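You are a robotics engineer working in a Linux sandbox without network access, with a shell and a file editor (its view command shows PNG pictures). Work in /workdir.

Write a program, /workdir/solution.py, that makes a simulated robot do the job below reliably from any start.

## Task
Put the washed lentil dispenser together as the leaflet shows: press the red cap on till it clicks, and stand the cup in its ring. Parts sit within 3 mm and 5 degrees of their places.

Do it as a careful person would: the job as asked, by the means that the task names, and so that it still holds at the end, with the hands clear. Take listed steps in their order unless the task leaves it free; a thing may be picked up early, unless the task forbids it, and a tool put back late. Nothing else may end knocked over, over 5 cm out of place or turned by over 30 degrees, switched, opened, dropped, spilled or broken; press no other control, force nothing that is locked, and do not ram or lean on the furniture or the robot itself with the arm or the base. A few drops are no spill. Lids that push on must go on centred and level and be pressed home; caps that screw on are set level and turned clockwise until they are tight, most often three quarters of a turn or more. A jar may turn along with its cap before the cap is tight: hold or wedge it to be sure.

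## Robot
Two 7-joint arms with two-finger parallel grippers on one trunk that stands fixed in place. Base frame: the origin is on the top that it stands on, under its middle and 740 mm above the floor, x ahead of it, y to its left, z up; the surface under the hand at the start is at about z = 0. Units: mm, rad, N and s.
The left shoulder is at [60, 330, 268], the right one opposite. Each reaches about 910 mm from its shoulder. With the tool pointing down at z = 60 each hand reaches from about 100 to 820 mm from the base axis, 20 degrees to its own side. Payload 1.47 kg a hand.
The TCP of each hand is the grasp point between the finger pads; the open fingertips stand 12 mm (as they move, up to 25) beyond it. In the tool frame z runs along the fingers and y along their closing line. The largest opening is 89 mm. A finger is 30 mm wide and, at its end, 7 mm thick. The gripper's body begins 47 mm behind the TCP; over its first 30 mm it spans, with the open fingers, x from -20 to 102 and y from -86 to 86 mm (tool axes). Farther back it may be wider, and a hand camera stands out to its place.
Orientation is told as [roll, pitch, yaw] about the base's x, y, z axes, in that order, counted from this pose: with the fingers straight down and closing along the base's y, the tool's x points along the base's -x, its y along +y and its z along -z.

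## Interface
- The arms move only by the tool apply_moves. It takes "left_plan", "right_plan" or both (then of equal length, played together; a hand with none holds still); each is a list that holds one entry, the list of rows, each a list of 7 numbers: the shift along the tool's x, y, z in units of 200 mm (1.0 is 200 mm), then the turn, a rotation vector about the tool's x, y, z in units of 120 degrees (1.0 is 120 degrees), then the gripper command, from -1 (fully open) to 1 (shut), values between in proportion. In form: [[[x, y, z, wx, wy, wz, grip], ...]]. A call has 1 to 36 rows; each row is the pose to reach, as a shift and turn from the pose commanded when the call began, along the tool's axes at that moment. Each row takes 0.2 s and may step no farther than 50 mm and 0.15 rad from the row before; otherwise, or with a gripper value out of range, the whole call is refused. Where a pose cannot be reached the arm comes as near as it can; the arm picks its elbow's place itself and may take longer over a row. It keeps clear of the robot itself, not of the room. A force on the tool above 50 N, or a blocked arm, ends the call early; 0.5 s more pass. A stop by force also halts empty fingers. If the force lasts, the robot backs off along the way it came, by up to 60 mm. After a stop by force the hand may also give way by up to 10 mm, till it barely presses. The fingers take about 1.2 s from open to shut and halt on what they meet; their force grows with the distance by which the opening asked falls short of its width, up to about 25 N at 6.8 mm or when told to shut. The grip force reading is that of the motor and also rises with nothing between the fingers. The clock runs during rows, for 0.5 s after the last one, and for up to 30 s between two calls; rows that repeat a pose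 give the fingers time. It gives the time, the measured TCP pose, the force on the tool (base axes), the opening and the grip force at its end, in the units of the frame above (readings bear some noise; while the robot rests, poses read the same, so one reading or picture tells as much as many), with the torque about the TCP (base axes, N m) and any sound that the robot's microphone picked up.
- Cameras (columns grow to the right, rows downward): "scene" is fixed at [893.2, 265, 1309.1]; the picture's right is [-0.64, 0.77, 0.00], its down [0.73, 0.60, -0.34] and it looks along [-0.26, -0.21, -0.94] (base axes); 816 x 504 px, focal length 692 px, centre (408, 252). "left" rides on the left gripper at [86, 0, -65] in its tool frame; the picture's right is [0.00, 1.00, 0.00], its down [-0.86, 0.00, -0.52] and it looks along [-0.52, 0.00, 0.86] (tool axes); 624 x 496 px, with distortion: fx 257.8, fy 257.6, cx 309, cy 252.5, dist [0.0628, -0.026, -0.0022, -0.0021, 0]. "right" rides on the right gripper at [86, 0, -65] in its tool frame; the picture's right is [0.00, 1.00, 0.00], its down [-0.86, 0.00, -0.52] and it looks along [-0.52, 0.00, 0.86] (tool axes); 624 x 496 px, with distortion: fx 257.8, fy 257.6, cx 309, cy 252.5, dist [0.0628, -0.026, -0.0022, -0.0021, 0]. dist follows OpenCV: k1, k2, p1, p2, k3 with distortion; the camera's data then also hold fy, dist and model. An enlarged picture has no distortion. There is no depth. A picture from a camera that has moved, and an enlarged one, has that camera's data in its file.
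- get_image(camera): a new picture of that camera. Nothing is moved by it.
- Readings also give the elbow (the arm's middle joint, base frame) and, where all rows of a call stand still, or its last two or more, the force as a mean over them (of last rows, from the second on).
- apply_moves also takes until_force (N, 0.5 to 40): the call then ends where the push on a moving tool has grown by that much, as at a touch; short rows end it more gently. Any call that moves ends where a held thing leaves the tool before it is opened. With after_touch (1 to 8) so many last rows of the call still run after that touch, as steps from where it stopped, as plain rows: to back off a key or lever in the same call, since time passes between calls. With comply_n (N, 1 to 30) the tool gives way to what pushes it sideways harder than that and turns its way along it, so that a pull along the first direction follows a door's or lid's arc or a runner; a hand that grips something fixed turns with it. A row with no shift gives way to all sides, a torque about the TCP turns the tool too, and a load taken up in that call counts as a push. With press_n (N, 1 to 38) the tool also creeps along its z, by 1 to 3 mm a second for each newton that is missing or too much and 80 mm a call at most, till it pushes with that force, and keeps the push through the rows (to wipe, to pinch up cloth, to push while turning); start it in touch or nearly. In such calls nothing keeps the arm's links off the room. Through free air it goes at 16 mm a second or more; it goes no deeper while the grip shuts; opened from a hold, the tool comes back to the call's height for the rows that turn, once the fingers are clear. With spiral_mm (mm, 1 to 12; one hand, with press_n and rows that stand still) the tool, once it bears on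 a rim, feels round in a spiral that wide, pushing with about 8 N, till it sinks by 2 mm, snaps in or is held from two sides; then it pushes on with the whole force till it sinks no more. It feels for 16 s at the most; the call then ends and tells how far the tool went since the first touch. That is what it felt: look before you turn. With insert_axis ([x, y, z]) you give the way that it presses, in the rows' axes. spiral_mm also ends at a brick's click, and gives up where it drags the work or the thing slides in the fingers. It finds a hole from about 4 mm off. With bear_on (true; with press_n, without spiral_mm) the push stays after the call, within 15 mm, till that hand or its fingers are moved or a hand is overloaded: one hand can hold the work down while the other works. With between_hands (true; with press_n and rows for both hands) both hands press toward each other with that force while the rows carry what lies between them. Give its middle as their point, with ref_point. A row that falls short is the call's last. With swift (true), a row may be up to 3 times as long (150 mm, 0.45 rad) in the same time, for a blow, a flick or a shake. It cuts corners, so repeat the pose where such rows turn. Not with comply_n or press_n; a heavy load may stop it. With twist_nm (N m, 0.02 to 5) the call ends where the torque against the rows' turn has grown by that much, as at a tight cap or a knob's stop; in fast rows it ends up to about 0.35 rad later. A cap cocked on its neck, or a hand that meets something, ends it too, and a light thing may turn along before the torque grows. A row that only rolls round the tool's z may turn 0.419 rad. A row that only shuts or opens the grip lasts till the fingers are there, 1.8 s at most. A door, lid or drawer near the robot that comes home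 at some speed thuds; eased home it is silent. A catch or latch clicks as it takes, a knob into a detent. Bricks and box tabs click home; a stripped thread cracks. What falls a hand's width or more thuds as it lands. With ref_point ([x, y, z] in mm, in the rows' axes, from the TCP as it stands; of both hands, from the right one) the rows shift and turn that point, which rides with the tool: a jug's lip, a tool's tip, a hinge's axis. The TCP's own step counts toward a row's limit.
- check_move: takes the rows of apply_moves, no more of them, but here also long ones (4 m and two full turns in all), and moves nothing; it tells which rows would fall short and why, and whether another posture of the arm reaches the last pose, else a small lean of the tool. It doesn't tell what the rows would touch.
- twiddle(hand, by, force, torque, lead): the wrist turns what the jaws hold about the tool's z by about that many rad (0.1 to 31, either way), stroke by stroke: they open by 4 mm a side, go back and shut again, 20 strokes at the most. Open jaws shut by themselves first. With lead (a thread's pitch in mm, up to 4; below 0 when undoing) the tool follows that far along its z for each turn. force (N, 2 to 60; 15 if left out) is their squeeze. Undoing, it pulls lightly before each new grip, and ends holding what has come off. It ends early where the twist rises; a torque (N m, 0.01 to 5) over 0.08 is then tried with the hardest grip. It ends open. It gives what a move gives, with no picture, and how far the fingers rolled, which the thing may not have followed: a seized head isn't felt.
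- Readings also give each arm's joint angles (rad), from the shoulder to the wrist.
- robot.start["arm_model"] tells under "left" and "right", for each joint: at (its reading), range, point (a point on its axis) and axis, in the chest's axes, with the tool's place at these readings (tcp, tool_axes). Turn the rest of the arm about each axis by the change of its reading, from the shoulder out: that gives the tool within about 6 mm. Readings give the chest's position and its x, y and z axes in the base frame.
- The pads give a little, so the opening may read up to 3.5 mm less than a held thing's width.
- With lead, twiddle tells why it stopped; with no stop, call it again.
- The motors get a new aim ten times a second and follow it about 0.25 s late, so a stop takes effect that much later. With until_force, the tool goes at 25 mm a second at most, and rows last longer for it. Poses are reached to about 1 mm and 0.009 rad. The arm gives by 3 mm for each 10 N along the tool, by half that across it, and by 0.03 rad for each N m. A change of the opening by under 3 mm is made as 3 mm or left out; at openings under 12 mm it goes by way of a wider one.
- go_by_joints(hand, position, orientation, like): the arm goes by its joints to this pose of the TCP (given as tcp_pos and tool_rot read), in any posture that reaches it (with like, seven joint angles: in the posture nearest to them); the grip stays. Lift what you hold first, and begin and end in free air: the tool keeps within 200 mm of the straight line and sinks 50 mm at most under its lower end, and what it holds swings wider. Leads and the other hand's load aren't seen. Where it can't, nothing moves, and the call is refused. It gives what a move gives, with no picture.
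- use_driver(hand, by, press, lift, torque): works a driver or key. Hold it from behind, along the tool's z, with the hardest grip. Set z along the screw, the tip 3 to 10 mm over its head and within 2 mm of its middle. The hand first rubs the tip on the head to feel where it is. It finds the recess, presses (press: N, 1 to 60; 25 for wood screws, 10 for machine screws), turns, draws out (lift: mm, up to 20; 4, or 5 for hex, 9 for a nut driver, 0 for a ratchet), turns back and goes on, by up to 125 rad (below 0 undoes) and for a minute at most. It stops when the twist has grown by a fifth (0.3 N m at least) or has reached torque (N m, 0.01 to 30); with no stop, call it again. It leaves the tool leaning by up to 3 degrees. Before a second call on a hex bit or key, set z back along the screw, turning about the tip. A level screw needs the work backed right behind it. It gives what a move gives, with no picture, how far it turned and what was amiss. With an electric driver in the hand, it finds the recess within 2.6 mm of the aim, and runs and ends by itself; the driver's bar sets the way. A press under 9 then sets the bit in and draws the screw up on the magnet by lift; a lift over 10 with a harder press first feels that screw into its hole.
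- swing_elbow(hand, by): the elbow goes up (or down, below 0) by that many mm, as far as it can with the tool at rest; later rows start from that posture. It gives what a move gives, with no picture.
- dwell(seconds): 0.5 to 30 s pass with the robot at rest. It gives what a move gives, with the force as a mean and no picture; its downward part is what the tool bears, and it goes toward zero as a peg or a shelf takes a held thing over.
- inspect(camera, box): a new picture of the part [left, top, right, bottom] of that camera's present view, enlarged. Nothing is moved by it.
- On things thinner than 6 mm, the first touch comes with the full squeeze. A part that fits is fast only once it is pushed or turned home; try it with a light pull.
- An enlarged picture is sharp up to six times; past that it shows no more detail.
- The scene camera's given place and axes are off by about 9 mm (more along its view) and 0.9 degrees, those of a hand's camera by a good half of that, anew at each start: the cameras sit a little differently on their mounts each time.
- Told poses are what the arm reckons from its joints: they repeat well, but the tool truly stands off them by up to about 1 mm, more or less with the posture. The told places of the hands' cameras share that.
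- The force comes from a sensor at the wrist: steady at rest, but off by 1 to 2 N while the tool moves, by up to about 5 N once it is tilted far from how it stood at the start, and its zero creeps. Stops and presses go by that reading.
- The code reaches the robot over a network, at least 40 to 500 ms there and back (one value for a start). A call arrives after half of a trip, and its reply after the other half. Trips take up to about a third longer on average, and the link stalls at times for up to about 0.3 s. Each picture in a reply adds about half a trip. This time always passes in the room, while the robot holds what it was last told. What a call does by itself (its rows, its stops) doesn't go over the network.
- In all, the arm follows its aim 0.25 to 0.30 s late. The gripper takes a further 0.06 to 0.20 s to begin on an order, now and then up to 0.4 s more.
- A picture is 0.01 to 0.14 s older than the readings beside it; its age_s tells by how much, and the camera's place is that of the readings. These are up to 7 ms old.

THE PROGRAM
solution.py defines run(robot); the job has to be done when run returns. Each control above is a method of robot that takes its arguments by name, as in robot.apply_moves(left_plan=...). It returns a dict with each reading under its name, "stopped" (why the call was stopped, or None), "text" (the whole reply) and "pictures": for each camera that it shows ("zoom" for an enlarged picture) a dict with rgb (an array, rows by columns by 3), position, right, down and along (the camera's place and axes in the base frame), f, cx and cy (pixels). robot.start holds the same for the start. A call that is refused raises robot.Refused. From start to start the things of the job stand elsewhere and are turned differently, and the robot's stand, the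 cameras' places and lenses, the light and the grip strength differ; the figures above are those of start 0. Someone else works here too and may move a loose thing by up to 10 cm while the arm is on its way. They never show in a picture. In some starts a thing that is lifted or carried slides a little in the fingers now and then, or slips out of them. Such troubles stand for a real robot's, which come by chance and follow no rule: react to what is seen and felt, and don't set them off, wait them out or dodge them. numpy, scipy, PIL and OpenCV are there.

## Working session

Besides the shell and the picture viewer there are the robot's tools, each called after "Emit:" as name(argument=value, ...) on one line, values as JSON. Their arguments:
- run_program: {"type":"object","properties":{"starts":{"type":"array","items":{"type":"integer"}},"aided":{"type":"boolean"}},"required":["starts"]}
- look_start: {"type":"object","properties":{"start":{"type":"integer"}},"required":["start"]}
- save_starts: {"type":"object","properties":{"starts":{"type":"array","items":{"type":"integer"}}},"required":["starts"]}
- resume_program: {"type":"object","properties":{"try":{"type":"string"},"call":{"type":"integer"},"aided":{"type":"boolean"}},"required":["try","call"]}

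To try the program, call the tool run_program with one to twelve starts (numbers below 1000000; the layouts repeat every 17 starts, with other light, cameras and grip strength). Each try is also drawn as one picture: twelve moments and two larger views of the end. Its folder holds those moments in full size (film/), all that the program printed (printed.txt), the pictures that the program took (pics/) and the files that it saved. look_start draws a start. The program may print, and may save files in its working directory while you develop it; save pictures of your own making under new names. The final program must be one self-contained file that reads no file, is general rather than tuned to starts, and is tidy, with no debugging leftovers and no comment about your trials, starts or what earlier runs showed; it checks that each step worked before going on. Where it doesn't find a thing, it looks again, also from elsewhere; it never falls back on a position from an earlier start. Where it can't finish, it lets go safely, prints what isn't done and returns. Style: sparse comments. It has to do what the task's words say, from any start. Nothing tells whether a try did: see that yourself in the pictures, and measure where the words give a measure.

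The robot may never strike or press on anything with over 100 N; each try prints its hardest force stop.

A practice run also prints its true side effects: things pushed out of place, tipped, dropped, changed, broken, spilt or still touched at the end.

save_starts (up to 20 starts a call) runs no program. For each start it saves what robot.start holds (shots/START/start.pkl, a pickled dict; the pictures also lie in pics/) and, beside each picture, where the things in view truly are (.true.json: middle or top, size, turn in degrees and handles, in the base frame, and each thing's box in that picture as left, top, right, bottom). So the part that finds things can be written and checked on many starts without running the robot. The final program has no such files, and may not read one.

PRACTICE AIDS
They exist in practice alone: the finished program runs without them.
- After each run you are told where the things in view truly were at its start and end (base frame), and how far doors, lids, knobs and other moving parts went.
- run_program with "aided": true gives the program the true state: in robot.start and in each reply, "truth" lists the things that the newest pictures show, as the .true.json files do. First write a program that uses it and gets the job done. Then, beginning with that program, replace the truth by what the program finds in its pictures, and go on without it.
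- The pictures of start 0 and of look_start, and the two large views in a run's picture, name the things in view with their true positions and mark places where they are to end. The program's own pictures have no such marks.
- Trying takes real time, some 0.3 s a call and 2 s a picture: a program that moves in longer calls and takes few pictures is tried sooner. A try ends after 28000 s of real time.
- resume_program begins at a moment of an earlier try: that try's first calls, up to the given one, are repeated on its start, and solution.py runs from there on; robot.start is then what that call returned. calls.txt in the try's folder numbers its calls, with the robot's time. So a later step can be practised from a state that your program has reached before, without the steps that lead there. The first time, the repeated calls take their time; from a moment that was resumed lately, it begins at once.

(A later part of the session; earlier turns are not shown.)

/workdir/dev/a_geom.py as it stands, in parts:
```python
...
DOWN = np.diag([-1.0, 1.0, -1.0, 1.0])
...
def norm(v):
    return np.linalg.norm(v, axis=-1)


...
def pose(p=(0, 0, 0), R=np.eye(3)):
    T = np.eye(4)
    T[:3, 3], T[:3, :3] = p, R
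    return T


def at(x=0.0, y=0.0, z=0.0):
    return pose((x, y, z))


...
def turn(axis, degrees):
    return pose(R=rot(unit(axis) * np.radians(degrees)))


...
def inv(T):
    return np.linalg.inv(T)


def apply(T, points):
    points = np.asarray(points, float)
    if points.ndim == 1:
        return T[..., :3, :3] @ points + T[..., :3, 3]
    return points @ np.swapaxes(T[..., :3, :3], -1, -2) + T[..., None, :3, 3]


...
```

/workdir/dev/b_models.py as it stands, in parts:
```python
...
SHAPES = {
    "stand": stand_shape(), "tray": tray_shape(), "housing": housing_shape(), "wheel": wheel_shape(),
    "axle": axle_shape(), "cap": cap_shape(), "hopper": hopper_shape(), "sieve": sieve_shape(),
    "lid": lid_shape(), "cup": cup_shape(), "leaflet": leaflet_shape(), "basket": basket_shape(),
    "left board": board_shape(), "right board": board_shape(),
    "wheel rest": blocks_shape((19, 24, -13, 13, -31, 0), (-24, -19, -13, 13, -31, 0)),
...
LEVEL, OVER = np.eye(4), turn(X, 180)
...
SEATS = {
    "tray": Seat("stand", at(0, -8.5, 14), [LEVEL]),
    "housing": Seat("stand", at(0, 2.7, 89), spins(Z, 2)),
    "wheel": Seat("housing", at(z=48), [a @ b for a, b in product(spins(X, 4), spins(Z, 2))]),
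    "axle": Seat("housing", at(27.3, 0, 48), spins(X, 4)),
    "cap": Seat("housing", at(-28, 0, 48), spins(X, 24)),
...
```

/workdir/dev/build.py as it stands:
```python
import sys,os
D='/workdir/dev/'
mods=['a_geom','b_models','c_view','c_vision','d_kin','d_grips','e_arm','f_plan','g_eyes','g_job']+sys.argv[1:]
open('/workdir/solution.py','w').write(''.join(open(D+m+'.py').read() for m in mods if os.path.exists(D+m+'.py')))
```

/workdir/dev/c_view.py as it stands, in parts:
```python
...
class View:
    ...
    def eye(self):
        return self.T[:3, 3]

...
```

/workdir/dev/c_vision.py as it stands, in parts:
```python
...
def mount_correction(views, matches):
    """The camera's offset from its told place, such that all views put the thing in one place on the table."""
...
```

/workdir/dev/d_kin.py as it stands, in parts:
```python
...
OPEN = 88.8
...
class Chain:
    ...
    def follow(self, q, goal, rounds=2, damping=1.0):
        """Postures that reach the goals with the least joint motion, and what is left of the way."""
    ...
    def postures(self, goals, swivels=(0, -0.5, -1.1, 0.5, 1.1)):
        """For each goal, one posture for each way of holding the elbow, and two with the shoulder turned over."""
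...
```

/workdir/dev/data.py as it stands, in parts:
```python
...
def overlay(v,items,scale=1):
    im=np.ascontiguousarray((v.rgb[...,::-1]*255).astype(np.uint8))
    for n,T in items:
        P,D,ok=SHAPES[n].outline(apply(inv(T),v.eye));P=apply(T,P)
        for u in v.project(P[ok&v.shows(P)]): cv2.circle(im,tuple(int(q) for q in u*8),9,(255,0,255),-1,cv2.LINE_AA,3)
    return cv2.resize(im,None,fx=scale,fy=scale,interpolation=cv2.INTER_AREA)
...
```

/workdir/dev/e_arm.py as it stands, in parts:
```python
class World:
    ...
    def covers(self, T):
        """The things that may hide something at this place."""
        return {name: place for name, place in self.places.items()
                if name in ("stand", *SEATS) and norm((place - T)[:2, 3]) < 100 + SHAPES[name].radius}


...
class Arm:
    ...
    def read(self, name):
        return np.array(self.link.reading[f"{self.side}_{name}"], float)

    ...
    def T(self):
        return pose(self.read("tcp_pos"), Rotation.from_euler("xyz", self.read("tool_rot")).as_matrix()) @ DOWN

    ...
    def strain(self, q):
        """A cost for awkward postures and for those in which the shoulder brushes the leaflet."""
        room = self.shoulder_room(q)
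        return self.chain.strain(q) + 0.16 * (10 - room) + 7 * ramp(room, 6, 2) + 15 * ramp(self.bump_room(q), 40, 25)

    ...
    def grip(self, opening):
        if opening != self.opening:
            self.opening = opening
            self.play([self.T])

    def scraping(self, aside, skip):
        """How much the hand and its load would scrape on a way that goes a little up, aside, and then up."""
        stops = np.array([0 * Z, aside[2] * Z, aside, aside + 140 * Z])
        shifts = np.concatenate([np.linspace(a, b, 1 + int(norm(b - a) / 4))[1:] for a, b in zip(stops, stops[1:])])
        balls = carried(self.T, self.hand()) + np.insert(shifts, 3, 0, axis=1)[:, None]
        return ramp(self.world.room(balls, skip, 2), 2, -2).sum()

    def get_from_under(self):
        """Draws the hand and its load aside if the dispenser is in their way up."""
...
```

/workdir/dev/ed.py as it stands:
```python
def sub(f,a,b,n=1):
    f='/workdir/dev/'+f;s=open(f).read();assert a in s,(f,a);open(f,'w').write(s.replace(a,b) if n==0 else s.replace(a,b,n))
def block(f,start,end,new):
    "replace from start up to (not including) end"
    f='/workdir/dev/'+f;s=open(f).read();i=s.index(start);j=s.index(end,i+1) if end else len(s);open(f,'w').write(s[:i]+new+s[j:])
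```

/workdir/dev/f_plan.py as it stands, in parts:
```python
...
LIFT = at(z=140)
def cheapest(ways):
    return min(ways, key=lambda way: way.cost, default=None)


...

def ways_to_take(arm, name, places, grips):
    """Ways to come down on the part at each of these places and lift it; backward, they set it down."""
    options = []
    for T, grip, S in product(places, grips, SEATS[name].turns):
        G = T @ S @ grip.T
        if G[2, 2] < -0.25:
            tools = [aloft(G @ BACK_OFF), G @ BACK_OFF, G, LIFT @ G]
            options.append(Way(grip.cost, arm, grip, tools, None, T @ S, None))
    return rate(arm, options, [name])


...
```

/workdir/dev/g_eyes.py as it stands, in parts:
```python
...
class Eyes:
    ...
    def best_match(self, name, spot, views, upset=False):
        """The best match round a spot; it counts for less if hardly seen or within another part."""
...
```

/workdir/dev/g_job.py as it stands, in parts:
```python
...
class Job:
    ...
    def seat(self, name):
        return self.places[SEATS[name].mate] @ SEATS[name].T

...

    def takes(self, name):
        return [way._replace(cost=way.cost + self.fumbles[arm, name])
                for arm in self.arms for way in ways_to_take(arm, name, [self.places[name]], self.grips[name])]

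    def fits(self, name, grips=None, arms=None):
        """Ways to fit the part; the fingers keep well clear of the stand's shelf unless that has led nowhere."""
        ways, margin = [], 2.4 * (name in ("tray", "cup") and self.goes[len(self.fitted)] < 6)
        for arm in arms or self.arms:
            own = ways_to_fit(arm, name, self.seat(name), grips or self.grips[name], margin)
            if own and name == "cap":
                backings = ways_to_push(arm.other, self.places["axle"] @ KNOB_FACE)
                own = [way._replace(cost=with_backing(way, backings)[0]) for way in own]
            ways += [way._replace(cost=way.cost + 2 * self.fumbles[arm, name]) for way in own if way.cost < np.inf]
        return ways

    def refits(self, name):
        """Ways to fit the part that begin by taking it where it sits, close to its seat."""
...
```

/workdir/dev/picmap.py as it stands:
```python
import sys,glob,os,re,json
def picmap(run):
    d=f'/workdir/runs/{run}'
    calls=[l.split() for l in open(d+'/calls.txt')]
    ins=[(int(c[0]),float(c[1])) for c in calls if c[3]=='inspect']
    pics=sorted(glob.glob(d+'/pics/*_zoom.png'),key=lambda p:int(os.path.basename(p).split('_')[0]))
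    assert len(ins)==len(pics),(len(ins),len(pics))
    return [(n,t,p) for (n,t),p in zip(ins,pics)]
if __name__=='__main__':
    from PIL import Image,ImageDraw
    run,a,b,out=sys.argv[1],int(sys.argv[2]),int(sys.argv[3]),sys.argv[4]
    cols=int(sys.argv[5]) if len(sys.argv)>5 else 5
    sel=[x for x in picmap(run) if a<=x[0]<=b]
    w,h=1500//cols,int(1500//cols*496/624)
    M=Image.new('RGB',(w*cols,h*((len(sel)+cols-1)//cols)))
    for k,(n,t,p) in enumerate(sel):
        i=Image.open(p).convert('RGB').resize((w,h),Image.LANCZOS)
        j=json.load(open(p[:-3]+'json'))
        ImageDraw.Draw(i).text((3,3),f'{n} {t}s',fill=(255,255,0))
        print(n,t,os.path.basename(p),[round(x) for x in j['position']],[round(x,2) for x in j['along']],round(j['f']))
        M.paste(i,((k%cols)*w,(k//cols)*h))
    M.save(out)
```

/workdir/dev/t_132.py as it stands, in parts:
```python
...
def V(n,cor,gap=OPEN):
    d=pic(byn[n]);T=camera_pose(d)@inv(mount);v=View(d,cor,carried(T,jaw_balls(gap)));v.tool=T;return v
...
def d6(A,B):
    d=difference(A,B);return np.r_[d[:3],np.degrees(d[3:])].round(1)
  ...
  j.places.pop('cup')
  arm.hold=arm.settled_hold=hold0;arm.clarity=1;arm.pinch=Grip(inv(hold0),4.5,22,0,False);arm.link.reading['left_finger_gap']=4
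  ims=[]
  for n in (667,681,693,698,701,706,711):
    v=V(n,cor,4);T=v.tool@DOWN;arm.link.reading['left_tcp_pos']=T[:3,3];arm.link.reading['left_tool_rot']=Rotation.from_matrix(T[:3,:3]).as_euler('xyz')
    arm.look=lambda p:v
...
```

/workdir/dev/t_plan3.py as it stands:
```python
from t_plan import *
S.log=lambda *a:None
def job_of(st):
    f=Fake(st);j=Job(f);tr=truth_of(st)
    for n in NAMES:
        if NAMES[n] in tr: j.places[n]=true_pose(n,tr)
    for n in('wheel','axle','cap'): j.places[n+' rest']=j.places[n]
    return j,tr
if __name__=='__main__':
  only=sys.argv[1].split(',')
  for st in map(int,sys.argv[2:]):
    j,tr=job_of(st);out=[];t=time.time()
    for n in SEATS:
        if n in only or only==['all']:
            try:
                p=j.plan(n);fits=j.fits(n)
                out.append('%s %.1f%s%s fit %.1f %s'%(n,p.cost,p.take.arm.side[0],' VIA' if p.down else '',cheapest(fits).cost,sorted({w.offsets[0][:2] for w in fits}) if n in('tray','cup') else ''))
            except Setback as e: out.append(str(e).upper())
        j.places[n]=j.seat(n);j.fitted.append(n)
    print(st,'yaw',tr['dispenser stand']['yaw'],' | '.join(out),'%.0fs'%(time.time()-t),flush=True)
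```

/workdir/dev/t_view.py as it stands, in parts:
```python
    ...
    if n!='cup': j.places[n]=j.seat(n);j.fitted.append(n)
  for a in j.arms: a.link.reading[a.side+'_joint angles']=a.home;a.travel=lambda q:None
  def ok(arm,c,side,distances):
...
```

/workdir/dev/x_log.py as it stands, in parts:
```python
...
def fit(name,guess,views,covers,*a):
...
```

```bash
cd /workdir/dev; python build.py; python t_132.py; cat > t_under.py <<'E'
from t_132 import *
j.places['stand']=stand
for n in SEATS: j.places[n]=j.seat(n)
j.fitted+=list(SEATS)[:-1];j.places.pop('cup')
vs=[V(n,cor,22.5) for n in (747,750,753,759)]
m=best_match('cup',np.array([430,70,45.]),vs[:3],j.world.covers(stand));m=fit('cup',m.T,vs,j.world.covers(stand),4,4);print(m.quality,d6(LEVEL,inv(j.seat('cup'))@m.T))
def put(arm,T,q=None):
    if q is None:
        qs,miss=arm.chain.follow(arm.chain.postures(T[None])[0],T);q=qs[np.where(miss<1,arm.strain(qs),np.inf).argmin()]
    r=arm.link.reading;D=T@DOWN;r[arm.side+'_joint angles']=q;r[arm.side+'_tcp_pos']=D[:3,3];r[arm.side+'_tool_rot']=Rotation.from_matrix(D[:3,:3]).as_euler('xyz')
def trial(arm,name,part,T,gap,tag,q=None):
    put(arm,T,q);arm.held,arm.hold=name,inv(T)@part;arm.link.reading[arm.side+'_finger_gap']=gap
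    moves=[];arm.glide=lambda g,*a,**k:moves.append((g-T)[:3,3]@j.places['stand'][:3,:3]);t=time.time()
    arm.get_from_under();print(tag,'straight %.1f'%arm.scraping(0*Z,set(SHAPES)-{'stand',*j.fitted}),[x.round() for x in moves[1:]],'left %.1f'%arm.scraping(j.places['stand'][:3,:3]@moves[-1],['unseen']) if moves else '','%.1fs'%(time.time()-t));arm.held=None
trial(j.arms[1],'cup',m.T,vs[-1].tool,4,'132')
j.places['cup']=m.T;print('refits',len(j.refits('cup')));j.places.pop('cup')
for st in (13,0,5,9):
  j,tr=job_of(st)
  for n in SEATS:
    j.places[n]=j.seat(n);w=cheapest(j.fits(n));r=cheapest(j.refits(n)) if n!='cap' else None;j.places.pop(n)
    k=-3
    trial(w.arm,n,j.seat(n)@w.part,w.tools[k],w.grip.width,'%d %s fit %.1f refit %s'%(st,n,w.cost,r and round(r.cost,1)),w.postures[k])
    j.places[n]=j.seat(n);j.fitted.append(n)
    a=w.arm;T=w.tools[k]@at(z=-60);put(a,T);a.link.reading[a.side+'_finger_gap']=w.grip.opening;print('      after let go %.1f'%a.scraping(0*Z,set(SHAPES)-{'stand',*j.fitted}))
E
python t_under.py
```

```text
[4.3 0.4 0.9 0.4 0.2 0.2] [np.float64(0.65), np.float64(0.63), np.float64(0.68), np.float64(0.74)]
0.6776566940965923 [474.08 226.94   8.94]
0.6712163479523322 [474.67 226.16   9.31]
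grip [[ -0.    -1.     0.    -1.66]
 [ -0.9    0.     0.43 -75.52]
 [ -0.43  -0.    -0.9   58.49]] 0.3343108504398827
667 [-1.4 -0.2 -0.5 -0.4 -0.5  0.4] q 0.70 seen 0.24  [ -94.7 -160.2  131.     1.1   -0.3 -159.4]
681 [ 2.9  0.2  1.9 -0.9 -0.4  0.7] q 0.59 seen 0.27  [-75.3 -39.6 125.2  -0.2   1.2   0.4]
693 [ 3.2  0.4  1.7 -1.  -0.2  0.8] q 0.59 seen 0.28  [-74.1 -53.2 130.4  -2.1   0.3   1.7]
698 [ 3.1  0.2  1.8 -1.  -0.1  0.9] q 0.55 seen 0.28  [-72.2 -51.   13.1  -1.7   0.2   2. ]
701 [ 3.4  0.3  1.1 -1.1 -0.1  0.9] q 0.47 seen 0.28  [  3.6 -17.2  14.7  -1.8   0.3   1.6]
706 [ 3.4  0.3  0.8 -1.  -0.4  0.7] q 0.50 seen 0.27  [  3.1 -16.1  16.1  -2.9   0.3   2.2]
711 [ 3.6  0.3  1.6 -1.   1.5  0.8] q 0.53 seen 0.27  [  3.2 -16.   13.2  -2.2  -0.    2.2]
0.7503980905472581 [  1.  -20.3  13.9   3.7 -54.4 165. ]
132 straight 34.7 [array([ 45., -40.,   4.])] left 11.0 1.5s
refits 0
13 tray fit 1.4 refit 1.8 straight 5.7 []  1.7s
      after let go 0.0
13 housing fit 0.4 refit 0.7 straight 0.4 []  0.0s
      after let go 0.0
13 wheel fit 0.4 refit 0.7 straight 3.1 []  1.2s
      after let go 0.0
13 axle fit 0.5 refit 1.0 straight 8.6 []  0.8s
      after let go 0.0
13 cap fit 1.6 refit None straight 3.3 [array([-28.,  10.,   4.])] left 1.5 1.2s
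      after let go 0.0
13 hopper fit 0.4 refit 0.7 straight 0.0 []  0.0s
      after let go 0.0
13 sieve fit 0.8 refit 1.6 straight 0.2 []  0.0s
      after let go 0.0
13 lid fit 0.4 refit 0.7 straight 0.2 []  0.0s
      after let go 0.0
13 cup fit 1.6 refit 2.2 straight 30.1 [array([-95.,  -4.,  12.])] left 0.0 1.6s
      after let go 0.0
0 tray fit 0.4 refit 0.8 straight 5.7 []  1.4s
      after let go 0.0
0 housing fit 0.4 refit 0.7 straight 0.4 []  0.0s
      after let go 0.0
0 wheel fit 0.4 refit 0.7 straight 3.1 []  1.1s
      after let go 0.0
0 axle fit 0.5 refit 1.0 straight 8.6 []  1.4s
      after let go 0.0
0 cap fit 1.6 refit None straight 3.3 [array([-27.,  13.,   4.])] left 1.4 1.6s
      after let go 0.0
0 hopper fit 0.4 refit 0.7 straight 0.0 []  0.0s
      after let go 0.0
0 sieve fit 0.8 refit 1.6 straight 0.2 []  0.0s
      after let go 0.0
0 lid fit 0.4 refit 0.7 straight 0.2 []  0.0s
      after let go 0.0
0 cup fit 1.6 refit 2.2 straight 30.1 [array([ 86., -40.,  12.])] left 0.0 1.7s
      after let go 0.0
5 tray fit 0.5 refit 0.8 straight 5.7 []  1.7s
      after let go 0.0
5 housing fit 0.4 refit 0.7 straight 0.4 []  0.0s
      after let go 0.0
5 wheel fit 0.4 refit 0.7 straight 3.1 []  0.9s
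      after let go 0.0
5 axle fit 0.5 refit 1.0 straight 8.6 []  1.2s
      after let go 0.0
5 cap fit 1.6 refit None straight 3.3 [array([-28.,  10.,   4.])] left 1.5 1.5s
      after let go 0.0
5 hopper fit 0.4 refit 0.7 straight 0.0 []  0.0s
      after let go 0.0
5 sieve fit 0.8 refit 1.6 straight 0.2 []  0.0s
      after let go 0.0
5 lid fit 0.4 refit 0.7 straight 0.2 []  0.0s
      after let go 0.0
5 cup fit 2.6 refit 3.7 straight 30.1 [array([ 90., -32.,  12.])] left 0.0 1.8s
      after let go 0.0
9 tray fit 0.4 refit 0.8 straight 5.7 []  1.8s
      after let go 0.0
9 housing fit 0.4 refit 0.7 straight 0.4 []  0.0s
      after let go 0.0
9 wheel fit 0.4 refit 0.7 straight 3.1 []  1.5s
      after let go 0.0
9 axle fit 0.5 refit 1.0 straight 8.6 []  1.5s
      after let go 0.0
9 cap fit 1.6 refit None straight 3.3 [array([-26.,  15.,   4.])] left 0.9 1.3s
      after let go 0.0
9 hopper fit 0.4 refit 0.7 straight 0.0 []  0.0s
      after let go 0.0
9 sieve fit 0.8 refit 1.6 straight 0.2 []  0.0s
      after let go 0.0
9 lid fit 0.4 refit 0.7 straight 0.2 []  0.0s
      after let go 0.0
9 cup fit 1.7 refit 2.3 straight 30.1 [array([-94.,  12.,  12.])] left 0.0 2.0s
      after let go 0.0
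```

```bash
cd /workdir/dev; cat > t_under2.py <<'E'
exec(open('t_under.py').read().split("for st in (13,0,5,9)")[0])
for tilt in (0,15,30):
    g=j.seat('cup')@at(0,-12,8)@turn(X,tilt);mm=fit('cup',g,vs,j.world.covers(stand),8,10);print(tilt,mm.quality,mm.seen,d6(LEVEL,inv(j.seat('cup'))@mm.T))
v2=[V(n,cor) for n in (723,727)]
cv2.imwrite('/tmp/m.png',np.hstack([overlay(v,'cup',m.T,(0,255,255),overlay(v,'stand',stand,(255,0,255))) for v in v2+vs[1:2]]))
j,tr=job_of(13)
for y in (0,-30,-50,-70):
    j.places['tray']=j.seat('tray')@at(y=y);w=cheapest(j.takes('tray'));j.places.pop('tray');trial(w.arm,'tray',w.part,w.tools[2],31,'tray %d'%y,w.postures[2])
E
python t_under2.py
```

```text
0.7503980905472581 [  1.  -20.3  13.9   3.7 -54.4 165. ]
132 straight 34.7 [array([ 45., -40.,   4.])] left 11.0 1.7s
refits 0
0 0.15113765428223966 2.334310850439883 [  6.1 -24.   10.3 -18.8 -13.1   2.8]
15 0.33141095589612696 2.4604105571847508 [  1.8 -17.7   5.7  29.5  -0.8   3.9]
30 0.6271985634689273 2.601173020527859 [  2.3 -21.2  13.5  35.3  -2.5   3.9]
tray 0 straight 3.8 [array([-86., -40.,  12.])] left 0.5 1.6s
tray -30 straight 3.5 [array([ 25., -54.,  12.])] left 0.2 1.5s
tray -50 straight 3.5 [array([ 44., -41.,  12.])] left 0.2 1.5s
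tray -70 straight 3.3 [array([ 22., -20.,  12.])] left 0.2 1.6s
```

View /tmp/m.png

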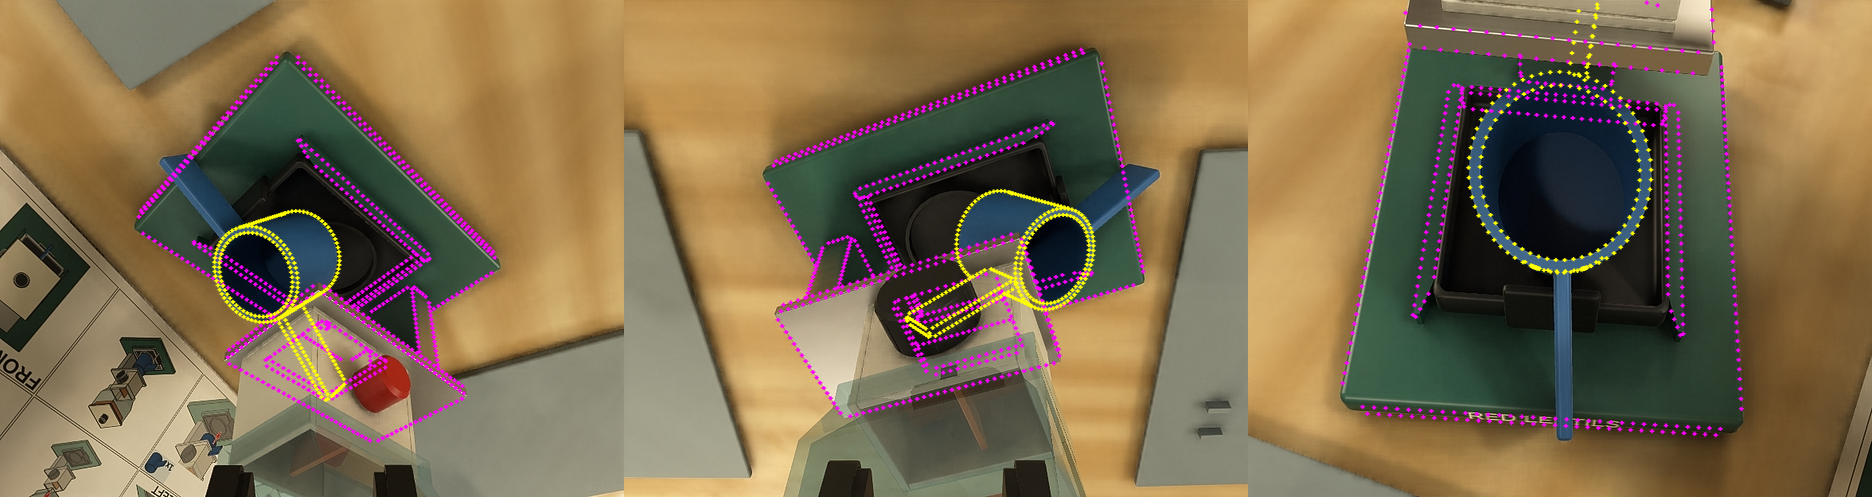

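```bash
cd /workdir/dev; cat > t_under2.py <<'E'
exec(open('t_under.py').read().split("for st in (13,0,5,9)")[0])
g=j.seat('cup')@at(2,-21,13)@turn(X,35);mm=fit('cup',g,vs,j.world.covers(stand),3,3);print(mm.quality,mm.seen,m.seen)
trial(j.arms[1],'cup',mm.T,vs[-1].tool,4,'132')
rng=np.random.default_rng(0)
for k in range(14):
    T=j.seat('cup')@at(*rng.uniform((-14,-22,2),(14,10,6)))@turn(Z,rng.normal(0,25))@turn(rng.normal(size=3)*(1,1,0),rng.uniform(0,20))
    T=at(z=16-apply(T,SHAPES['cup'].corners)[:,2].min())@T
    j.places['cup']=T;w=cheapest(j.takes('cup'));r=cheapest(j.refits('cup'));j.places.pop('cup')
    if w: trial(w.arm,'cup',w.part,w.tools[2],w.grip.width,'%s refit %s'%(d6(LEVEL,inv(j.seat('cup'))@T),r and round(r.cost,1)),w.postures[2])
    else: print(d6(LEVEL,inv(j.seat('cup'))@T),'no take',r and r.cost)
E
python t_under2.py
```

```text
0.7503980905472581 [  1.  -20.3  13.9   3.7 -54.4 165. ]
132 straight 34.7 [array([ 45., -40.,   4.])] left 11.0 1.9s
refits 0
0.6269572940973279 2.6129032258064515 1.6070381231671553
132 straight 31.7 [array([  5., -95.,   4.])] left 2.1 1.7s
[  3.8 -13.4   4.  -12.3   7.9   2.6] refit 2.8 straight 32.1 [array([ 71., -64.,  12.])] left 0.1 1.6s
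[ 1.2  7.9 -0.7 -3.5 -0.4  1. ] refit 2.4 straight 30.3 [array([-64., -71.,  12.])] left 0.0 2.1s
[10.2 -4.7  3.3 -4.1 12.4 26. ] refit 3.2 straight 32.1 [array([-86., -41.,  12.])] left 2.9 1.5s
[  3.2  -9.7   1.1  -6.2   4.7 -23. ] refit 2.2 straight 31.1 [array([-95.,  -5.,  12.])] left 0.0 1.5s
[-10.2   1.1   0.9  -6.9  -1.9   8.9] refit 2.6 straight 31.1 [array([-64., -71.,  12.])] left 0.0 1.7s
[  2.  -11.7   3.1   9.6  -8.1  19.5] refit 2.8 straight 31.9 [array([-86., -41.,  12.])] left 0.2 1.7s
[-11.6   4.7  -1.    0.8   2.9 -30.2] no take 2.297091035790067
[ -1.4   3.5   2.7  -5.6 -10.2 -16.5] no take 2.4710596132078937
[ -5.6  -0.5   5.6  10.1 -15.8  32.7] refit 2.7 straight 32.9 [array([  5., -95.,   4.])] left 4.9 1.7s
[-1.7  8.6  1.7  8.1 -4.4 14.3] refit 2.6 straight 31.3 [array([-95.,  -5.,  12.])] left 0.0 1.8s
[  7.2  -6.1   5.6  -8.5 -16.7 -15.7] refit 2.5 straight 33.0 [array([ 71., -64.,  12.])] left 1.4 1.8s
[-10.8   1.3   5.9 -10.2  16.7  41.8] no take 2.980626825213464
[ -9.8   9.1   5.5 -14.4 -11.6 -14.5] no take None
[ -6.5  -4.7  -2.   -0.3   0.5 -32. ] refit 2.3 straight 29.5 [array([-86., -41.,  12.])] left 0.0 1.6s
```

```bash
cd /workdir/dev; cat > _e.py <<'E'
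from ed import *
sub('f_plan.py','def ways_to_take(arm, name, places, grips):','def ways_to_take(arm, name, places, grips, lift=LIFT):')
sub('f_plan.py','G, LIFT @ G]','G, lift @ G]')
block('g_job.py','    def takes(','    def fits(','''    def takes(self, name):
        """Ways to take the part; close to the dispenser, if need be, also those that can't lift it straight up."""
        T, ways = self.places[name], []
        for lift in [LIFT] + [LEVEL] * bool(norm((T - self.places["stand"])[:2, 3]) < 120):
            ways = ways or [way._replace(cost=way.cost + self.fumbles[arm, name])
                            for arm in self.arms for way in ways_to_take(arm, name, [T], self.grips[name], lift)]
        return ways

''')
E
python _e.py; python build.py; python t_under2.py | tail -9 | cut -c1-150; cat > t_res.py <<'E'
from t_132 import *
views=[V(n,np.eye(4)) for n,t,p in PM[20:24]];st2=stand
for mm, degrees in ((11, 2), (4, 1), (2.5, 0.7), (1.5, 0.5)):
    matches = [fit("stand", st2, [view], {}, mm, degrees) for view in views]
    cor2, st2 = mount_correction(views, matches)
    for view in views: view.T = view.told @ cor2
print(d6(LEVEL,cor2),d6(stand,st2),[round(m.quality,2) for m in matches])
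j.places['stand']=stand
for n in SEATS: j.places[n]=j.seat(n)
for n,c,yaw in (('leaflet',(205,-23,133),88),('left board',(528,315,4.5),93),('right board',(525,-260,4.5),90),('basket',(305,-542,45),90)):
    print(n,j.places.get(n,np.eye(4))[:3,3]);j.places[n]=pose(c)@turn(Z,yaw)@pose(-SHAPES[n].centre);print(j.places[n][:3,3])
j.places['cup']=j.seat('cup')@at(0,-30,0)
pickle.dump(dict(places=dict(j.places),fitted=list(SEATS)[:-1],cor=[cor2,cor],open=[OPEN,22.5],held=[(None,None,None)]*2),open('resume.pkl','wb'))
E
python t_res.py; python build.py x_log
```

```text
[  2.  -11.7   3.1   9.6  -8.1  19.5] refit 2.8 straight 31.9 [array([-86., -41.,  12.])] left 0.2 1.6s
[-11.6   4.7  -1.    0.8   2.9 -30.2] refit 2.3 straight 29.8 [array([-71.,  64.,  12.])] left 0.0 1.5s
[ -1.4   3.5   2.7  -5.6 -10.2 -16.5] refit 2.5 straight 31.9 [array([-86., -41.,  12.])] left 0.0 1.8s
[ -5.6  -0.5   5.6  10.1 -15.8  32.7] refit 2.7 straight 32.9 [array([  5., -95.,   4.])] left 4.9 1.6s
[-1.7  8.6  1.7  8.1 -4.4 14.3] refit 2.6 straight 31.3 [array([-95.,  -5.,  12.])] left 0.0 1.5s
[  7.2  -6.1   5.6  -8.5 -16.7 -15.7] refit 2.5 straight 33.0 [array([ 71., -64.,  12.])] left 1.4 1.4s
[-10.8   1.3   5.9 -10.2  16.7  41.8] refit 3.0 straight 32.7 [array([-32., -90.,   4.])] left 14.4 1.9s
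[ -9.8   9.1   5.5 -14.4 -11.6 -14.5] refit None straight 34.5 [array([-71.,  64.,   4.])] left 4.8 1.7s
[ -6.5  -4.7  -2.   -0.3   0.5 -32. ] refit 2.3 straight 29.5 [array([-86., -41.,  12.])] left 0.0 1.7s
[-1.7  1.6  6.6  0.2  0.1 -0. ] [ 1.   0.2 -0.7 -0.   0.   0.2] [np.float64(0.61), np.float64(0.56), np.float64(0.66), np.float64(0.62)]
leaflet [205. -23.   1.]
[205. -23.   1.]
left board [528. 315.   0.]
[528. 315.   0.]
right board [ 525. -260.    0.]
[ 525. -260.    0.]
basket [0. 0. 0.]
[ 305. -542.    0.]
```

Emit:
resume_program(try="052_start132", call=721)

```text
start 132: the program ran to its end; ended at 1250 s after 181 calls; force stops 0; side effects: none; picture: runs/053_start132/film.png
truly, at the start (base frame, mm): dispenser stand middle [439.0, 47.0, 52.0], turned -160.0 degrees; drip tray middle [628.0, -20.0, 11.0], turned -118.0 degrees; wheel housing middle [462.0, 232.0, 49.0], turned 93.0 degrees; paddle wheel middle [458.0, 331.0, 39.0], turned 3.0 degrees; knob axle middle [543.0, 313.0, 28.0], turned 93.0 degrees; lentil hopper middle [468.0, -362.0, 55.0], turned 11.0 degrees; stone sieve middle [403.0, -214.0, 20.0], turned 91.0 degrees; hopper lid middle [602.0, -292.0, 24.0], turned -68.0 degrees; portion cup middle [650.0, 347.0, 34.0], turned -114.0 degrees; axle cap middle [592.0, 229.0, 20.0], turned -177.0 degrees; wheel board middle [528.0, 315.0, 20.0], turned 93.0 degrees; dispenser leaflet middle [205.0, -23.0, 133.0], turned 88.0 degrees; hopper board middle [525.0, -260.0, 5.0], turned 90.0 degrees
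truly, at the end (base frame, mm): dispenser stand middle [439.0, 47.0, 52.0], turned -160.0 degrees; drip tray middle [409.0, 131.0, 25.0], turned -161.0 degrees; wheel housing middle [441.0, 45.0, 129.0], turned 20.0 degrees; paddle wheel middle [440.0, 45.0, 137.0], turned 109.0 degrees; knob axle middle [436.0, 43.0, 136.0], turned 108.0 degrees; lentil hopper middle [441.0, 45.0, 205.0], turned 20.0 degrees; stone sieve middle [440.0, 44.0, 244.0], turned -160.0 degrees; hopper lid middle [441.0, 45.0, 263.0], turned 109.0 degrees; portion cup middle [433.0, 68.0, 39.0], turned -161.0 degrees; axle cap middle [476.0, 57.0, 136.0], turned 108.0 degrees; teal t-shirt middle [287.0, -554.0, 40.0], its own corners (two of the hem, then the upper outer ends) [[226.0, -580.0, 5.0], [277.0, -533.0, 5.0], [393.0, -566.0, 5.0], [311.0, -594.0, 5.0]], the middle of its top edge [302.0, -573.0, 83.0], 17% lying open; clothes basket middle [305.0, -542.0, 45.0], turned 90.0 degrees; wheel board middle [527.0, 315.0, 20.0], turned 93.0 degrees; hopper board middle [525.0, -260.0, 5.0], turned 90.0 degrees
3 8 Setback: the cup is not where it should be.
179 9 The dispenser is put together.
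calls 179 clock 1249.8 cpu 65
```

```bash
cd /workdir/dev; W=170 ./lg 053_start132 0 200 | grep -v "move left 1 {}" | awk 'NR<45 || NR>75'; for n in tray housing wheel axle cap hopper sieve lid cup; do echo -n "$n: "; for r in /workdir/runs/04[48]_* /workdir/runs/05[01]_*; do tac $r/log.txt | grep -m1 "see $n  q.* v4" | awk '{printf "%s/%s ",$5,$7}'; done; echo; done
```

```text
0 PLAN cup 3.0 left cost 3.0 grip [  0.  -76.3  58.8] z [ 0.   0.4 -0.9] lean 25 DOWN None
3 see cup  q 0.26 seen 0.79 v1 d -2.8,-0.2,3.1|-0.1,4.1,2.6 
3 PRINT Setback: the cup is not where it should be.
10 PLAN cup 7.0 left cost 4.1 grip [  0.  -76.3  58.8] z [ 0.   0.4 -0.9] lean 60 DOWN [ 421.4 -358.5    9. ]
15 see cup  q 0.74 seen 0.60 v1 d 0.9,0.3,0|-0.1,-0.7,0.7 
18 see cup  q 0.78 seen 0.79 v1 d -1.1,-0.3,0.2|-0.1,0.5,-1.1 
18 see cup  q 0.72 seen 1.39 v2 d -1.2,-0.3,0.4|-0.3,0.8,-1.2 
21 see cup  q 0.70 seen 0.77 v1 d 0.1,0,0|0,0.2,0.1 
21 see cup  q 0.69 seen 2.16 v3 d 0.1,0,0|0,0.1,0.1 
25   move left 12 {'until_force': 6} -> 391.9,152.2,34.9 F 0.9,-0.5,0.2 gap 22.8 
27 see cup  q 0.63 seen 0.75 v1 d -0.4,-0.1,0|-0.2,0.6,-0.6 
27 see cup  q 0.66 seen 2.91 v4 d 0,0,0|0,0,-0.1 
29   move left 1 {'until_force': 5} -> 391.6,152.7,39 F 0.7,-0.3,-0.2 gap 4.8 
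30   move left 24 {'until_force': 5} -> 356.4,239.9,39.1 F 0.7,-1.2,0.2 gap 4.8 
34 see cup held q 0.60 seen 0.69 v1 d -1.2,-1,-0.3|0.2,-0.1,0.1 
34 slides 0.60 0.57 0.66 0.22 0.28 0.60 0.38 0.57 0.22 0.30 0.36 0.27 0.57 0.20 0.36 -> 
52 see cup held q 0.62 seen 0.69 v1 d 1,0,0.4|0,0.1,-0.3 
54   move left 11 {'until_force': 4} -> 458.8,-289.8,66.9 F 0.6,0.4,2.3 gap 4.8 
59 PLAN cup 2.9 right cost 2.9 grip [  0.  -76.3  58.8] z [ 0.   0.4 -0.9] lean 25 DOWN None
63   move right 1 {} -> 349.8,-339.9,398.3 F -0.6,1.1,0.9 gap 22.1 
67 see cup  q 0.65 seen 0.85 v1 d 1,-0.9,-1|0.2,-0.2,0.6 
70 see cup  q 0.69 seen 0.82 v1 d 0.1,0.1,0.2|0.1,0,-0.1 
70 see cup  q 0.66 seen 1.67 v2 d 0.2,0.5,0.3|0.1,0,-0.1 
73 see cup  q 0.68 seen 0.58 v1 d -0.9,-1.6,-0.4|-0.4,-0.3,0 
73 see cup  q 0.65 seen 2.25 v3 d 0.2,0.3,0.2|0,-0.1,0 
77   move right 12 {'until_force': 6} -> 456.8,-291.2,66.8 F -1.1,0.7,0.6 gap 22.1 
79 see cup  q 0.61 seen 0.49 v1 d -0.5,0.1,-0.1|0.5,0.3,-0.2 
79 see cup  q 0.63 seen 2.75 v4 d 0,-0.1,-0.1|0,0,0 
80   move right 1 {} -> 457.2,-291.7,66.9 F -0.8,0.7,0.6 gap 5.2 
84 see cup held q 0.61 seen 0.20 v1 d 0.2,0.1,1.5|-1.7,1,0.1 
84 slides 0.61 0.37 0.24 0.42 0.18 0.63 0.38 0.24 0.53 0.14 0.25 0.31 0.21 0.50 0.13 -> 
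96 see cup held q 0.67 seen 0.20 v1 d 0.1,-0.6,-0.3|1,0.3,0 
97 see stand  q 0.52 seen 0.29 v1 d 0.8,0.5,0|0,0,0.3 
97 see stand  q 0.50 seen 0.29 v1 d 0.7,0.9,0|0,0,0.3 
99   move right 10 {'until_force': 8} -> 332.1,122.6,91.2 F -1,0.9,0.4 gap 4.8 
101 see cup held q 0.60 seen 0.22 v1 d -0.2,0,0.2|-1.1,-0.2,-0.1 
101 see stand  q 0.47 seen 0.20 v1 d 0.3,-0.3,-0.7|-0.1,0,0 
102   move right 7 {'until_force': 8} -> 413.9,113.8,91.3 F -0.7,0.6,0.2 gap 4.8 
104 see cup held q 0.58 seen 0.20 v1 d -0.1,0.6,0.1|-0.2,0.1,-0.1 
104 see stand  q 0.41 seen 0.16 v1 d -0.1,0,-0.4|-0.1,0,-0.5 
109 see cup held q 0.62 seen 0.21 v1 d -0.3,0.6,0.3|0.5,0.3,0 
109 see stand  q 0.42 seen 0.16 v1 d -0.3,0.1,-0.2|0,0,-0.5 
113   move right 6 {'until_force': 4} -> 413.5,115.5,74.3 F -0.8,0.9,0.7 gap 4.8 
113 lower cup True [ 0.6 -0.4 -1.3]
tray: 0.48/2.03 0.51/2.00 0.51/2.39 0.57/1.98 0.45/1.96 0.60/1.94 0.45/1.98 0.51/1.96 0.44/1.99 0.43/1.98 0.54/1.98 0.50/1.97 0.54/1.96 0.57/1.94 0.43/1.92 0.42/2.42 0.48/1.97 0.50/1.99 0.45/1.96 0.48/1.97 0.55/2.00 0.52/2.37 0.51/2.01 0.58/1.95 0.46/2.00 0.60/1.93 0.50/1.94 0.50/1.95 0.53/2.38 0.51/1.97 0.48/2.00 0.47/2.39 0.52/1.97 0.55/1.97 
housing: 0.71/1.91 0.69/1.91 0.73/1.91 0.64/1.91 0.65/1.91 0.68/1.91 0.79/1.91 0.72/1.91 0.73/1.91 0.73/1.91 0.74/1.91 0.78/1.91 0.73/1.91 0.75/1.91 0.76/1.91 0.71/1.91 0.78/1.91 0.73/1.91 0.78/1.91 0.78/1.91 0.72/1.91 0.77/1.91 0.78/1.91 0.68/1.91 0.74/1.91 0.71/1.91 0.72/1.91 0.80/1.91 0.74/1.91 0.71/1.94 0.73/1.91 0.73/1.91 0.76/1.91 0.82/1.91 
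wheel: 0.65/2.61 0.70/2.59 0.70/2.63 0.63/2.59 0.66/2.71 0.68/2.60 0.66/2.61 0.65/2.60 0.67/2.64 0.67/2.65 0.62/2.61 0.70/2.61 0.53/2.58 0.70/2.60 0.68/2.54 0.63/2.53 0.67/2.67 0.65/2.65 0.53/2.65 0.54/2.58 0.62/2.67 0.72/2.60 0.66/2.60 0.67/2.60 0.69/2.68 0.72/2.59 0.63/2.69 0.58/2.65 0.65/2.67 0.64/2.61 0.75/2.64 0.74/2.62 0.65/2.60 0.66/2.59 
axle: 0.62/2.95 0.60/2.82 0.61/2.98 0.61/2.31 0.59/2.78 0.58/2.82 0.55/2.81 0.58/3.01 0.67/2.30 0.68/2.43 0.57/2.78 0.57/2.82 0.62/2.27 0.66/2.21 0.64/2.24 0.62/3.01 0.58/2.76 0.59/2.22 0.53/2.27 0.59/2.25 0.59/2.22 0.73/2.37 0.51/2.76 0.61/2.32 0.69/2.44 0.61/2.82 0.61/2.27 0.63/2.24 0.55/2.81 0.61/2.14 0.66/2.30 0.66/2.97 0.64/2.26 0.70/2.44 
cap: 0.65/2.99 0.73/2.90 0.79/3.00 0.68/2.98 0.67/3.00 0.78/3.04 0.69/3.02 0.75/2.99 0.65/2.99 0.78/3.00 0.75/3.00 0.78/3.03 0.75/2.99 0.81/3.02 0.76/3.00 0.72/3.03 0.75/2.98 0.74/2.98 0.77/2.98 0.76/2.98 0.73/3.03 0.79/2.99 0.79/3.03 0.73/3.00 0.80/3.00 0.82/3.02 0.73/3.00 0.74/3.01 0.71/3.00 0.80/3.04 0.84/3.03 0.81/3.02 0.76/2.98 0.80/3.02 
hopper: 0.45/3.82 0.48/3.82 0.56/3.82 0.58/3.84 0.49/3.82 0.50/3.84 0.41/3.83 0.50/3.80 0.38/3.81 0.48/3.80 0.50/3.84 0.42/3.85 0.43/3.81 0.57/3.82 0.46/3.83 0.52/3.85 0.38/3.82 0.38/3.81 0.45/3.83 0.38/3.83 0.52/3.85 0.55/3.83 0.42/3.87 0.58/3.83 0.47/3.85 0.48/3.82 0.42/3.82 0.39/3.81 0.47/3.82 0.48/3.83 0.49/3.88 0.45/3.82 0.47/3.79 0.51/3.83 
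sieve: 0.76/2.99 0.72/2.89 0.74/2.91 0.67/2.87 0.71/2.91 0.71/2.90 0.75/2.96 0.73/3.00 0.73/2.95 0.68/2.94 0.72/2.91 0.78/2.97 0.75/2.98 0.76/2.92 0.69/2.97 0.71/2.90 0.67/2.96 0.73/2.98 0.47/2.99 0.73/2.97 0.76/2.99 0.78/2.97 0.77/2.92 0.74/2.91 0.71/2.92 0.78/2.97 0.67/2.97 0.76/2.99 0.78/2.87 0.74/2.98 0.76/2.97 0.77/2.92 0.67/2.86 0.74/2.86 
lid: 0.45/2.16 0.43/2.11 0.47/2.06 0.49/2.04 0.51/2.11 0.49/2.16 0.48/2.15 0.52/2.16 0.52/2.15 0.42/2.16 0.41/2.06 0.48/2.06 0.50/2.15 0.41/2.16 0.44/2.09 0.45/2.15 0.44/2.16 0.39/2.15 0.43/2.11 0.46/2.15 0.44/2.07 0.54/2.06 0.42/2.11 0.49/2.06 0.46/2.11 0.50/2.15 0.42/2.08 0.48/2.16 0.52/2.06 0.43/2.06 0.49/2.06 0.48/2.15 0.47/2.10 0.55/2.10 
cup: 0.61/2.67 0.68/2.76 0.69/2.76 0.71/2.73 0.62/2.73 0.58/2.62 0.59/2.78 0.60/2.71 0.55/2.69 0.63/2.69 0.63/2.66 0.60/2.49 0.62/2.55 0.65/2.65 0.60/2.60 0.65/2.72 0.57/2.67 0.63/2.75 0.61/2.62 0.59/2.67 0.67/2.78 0.70/2.68 0.62/2.81 0.62/2.79 0.65/2.81 0.64/2.65 0.60/2.71 0.57/2.72 0.66/2.69 0.67/2.63 0.61/2.51 0.64/2.68 0.57/2.64 0.64/2.67 
```

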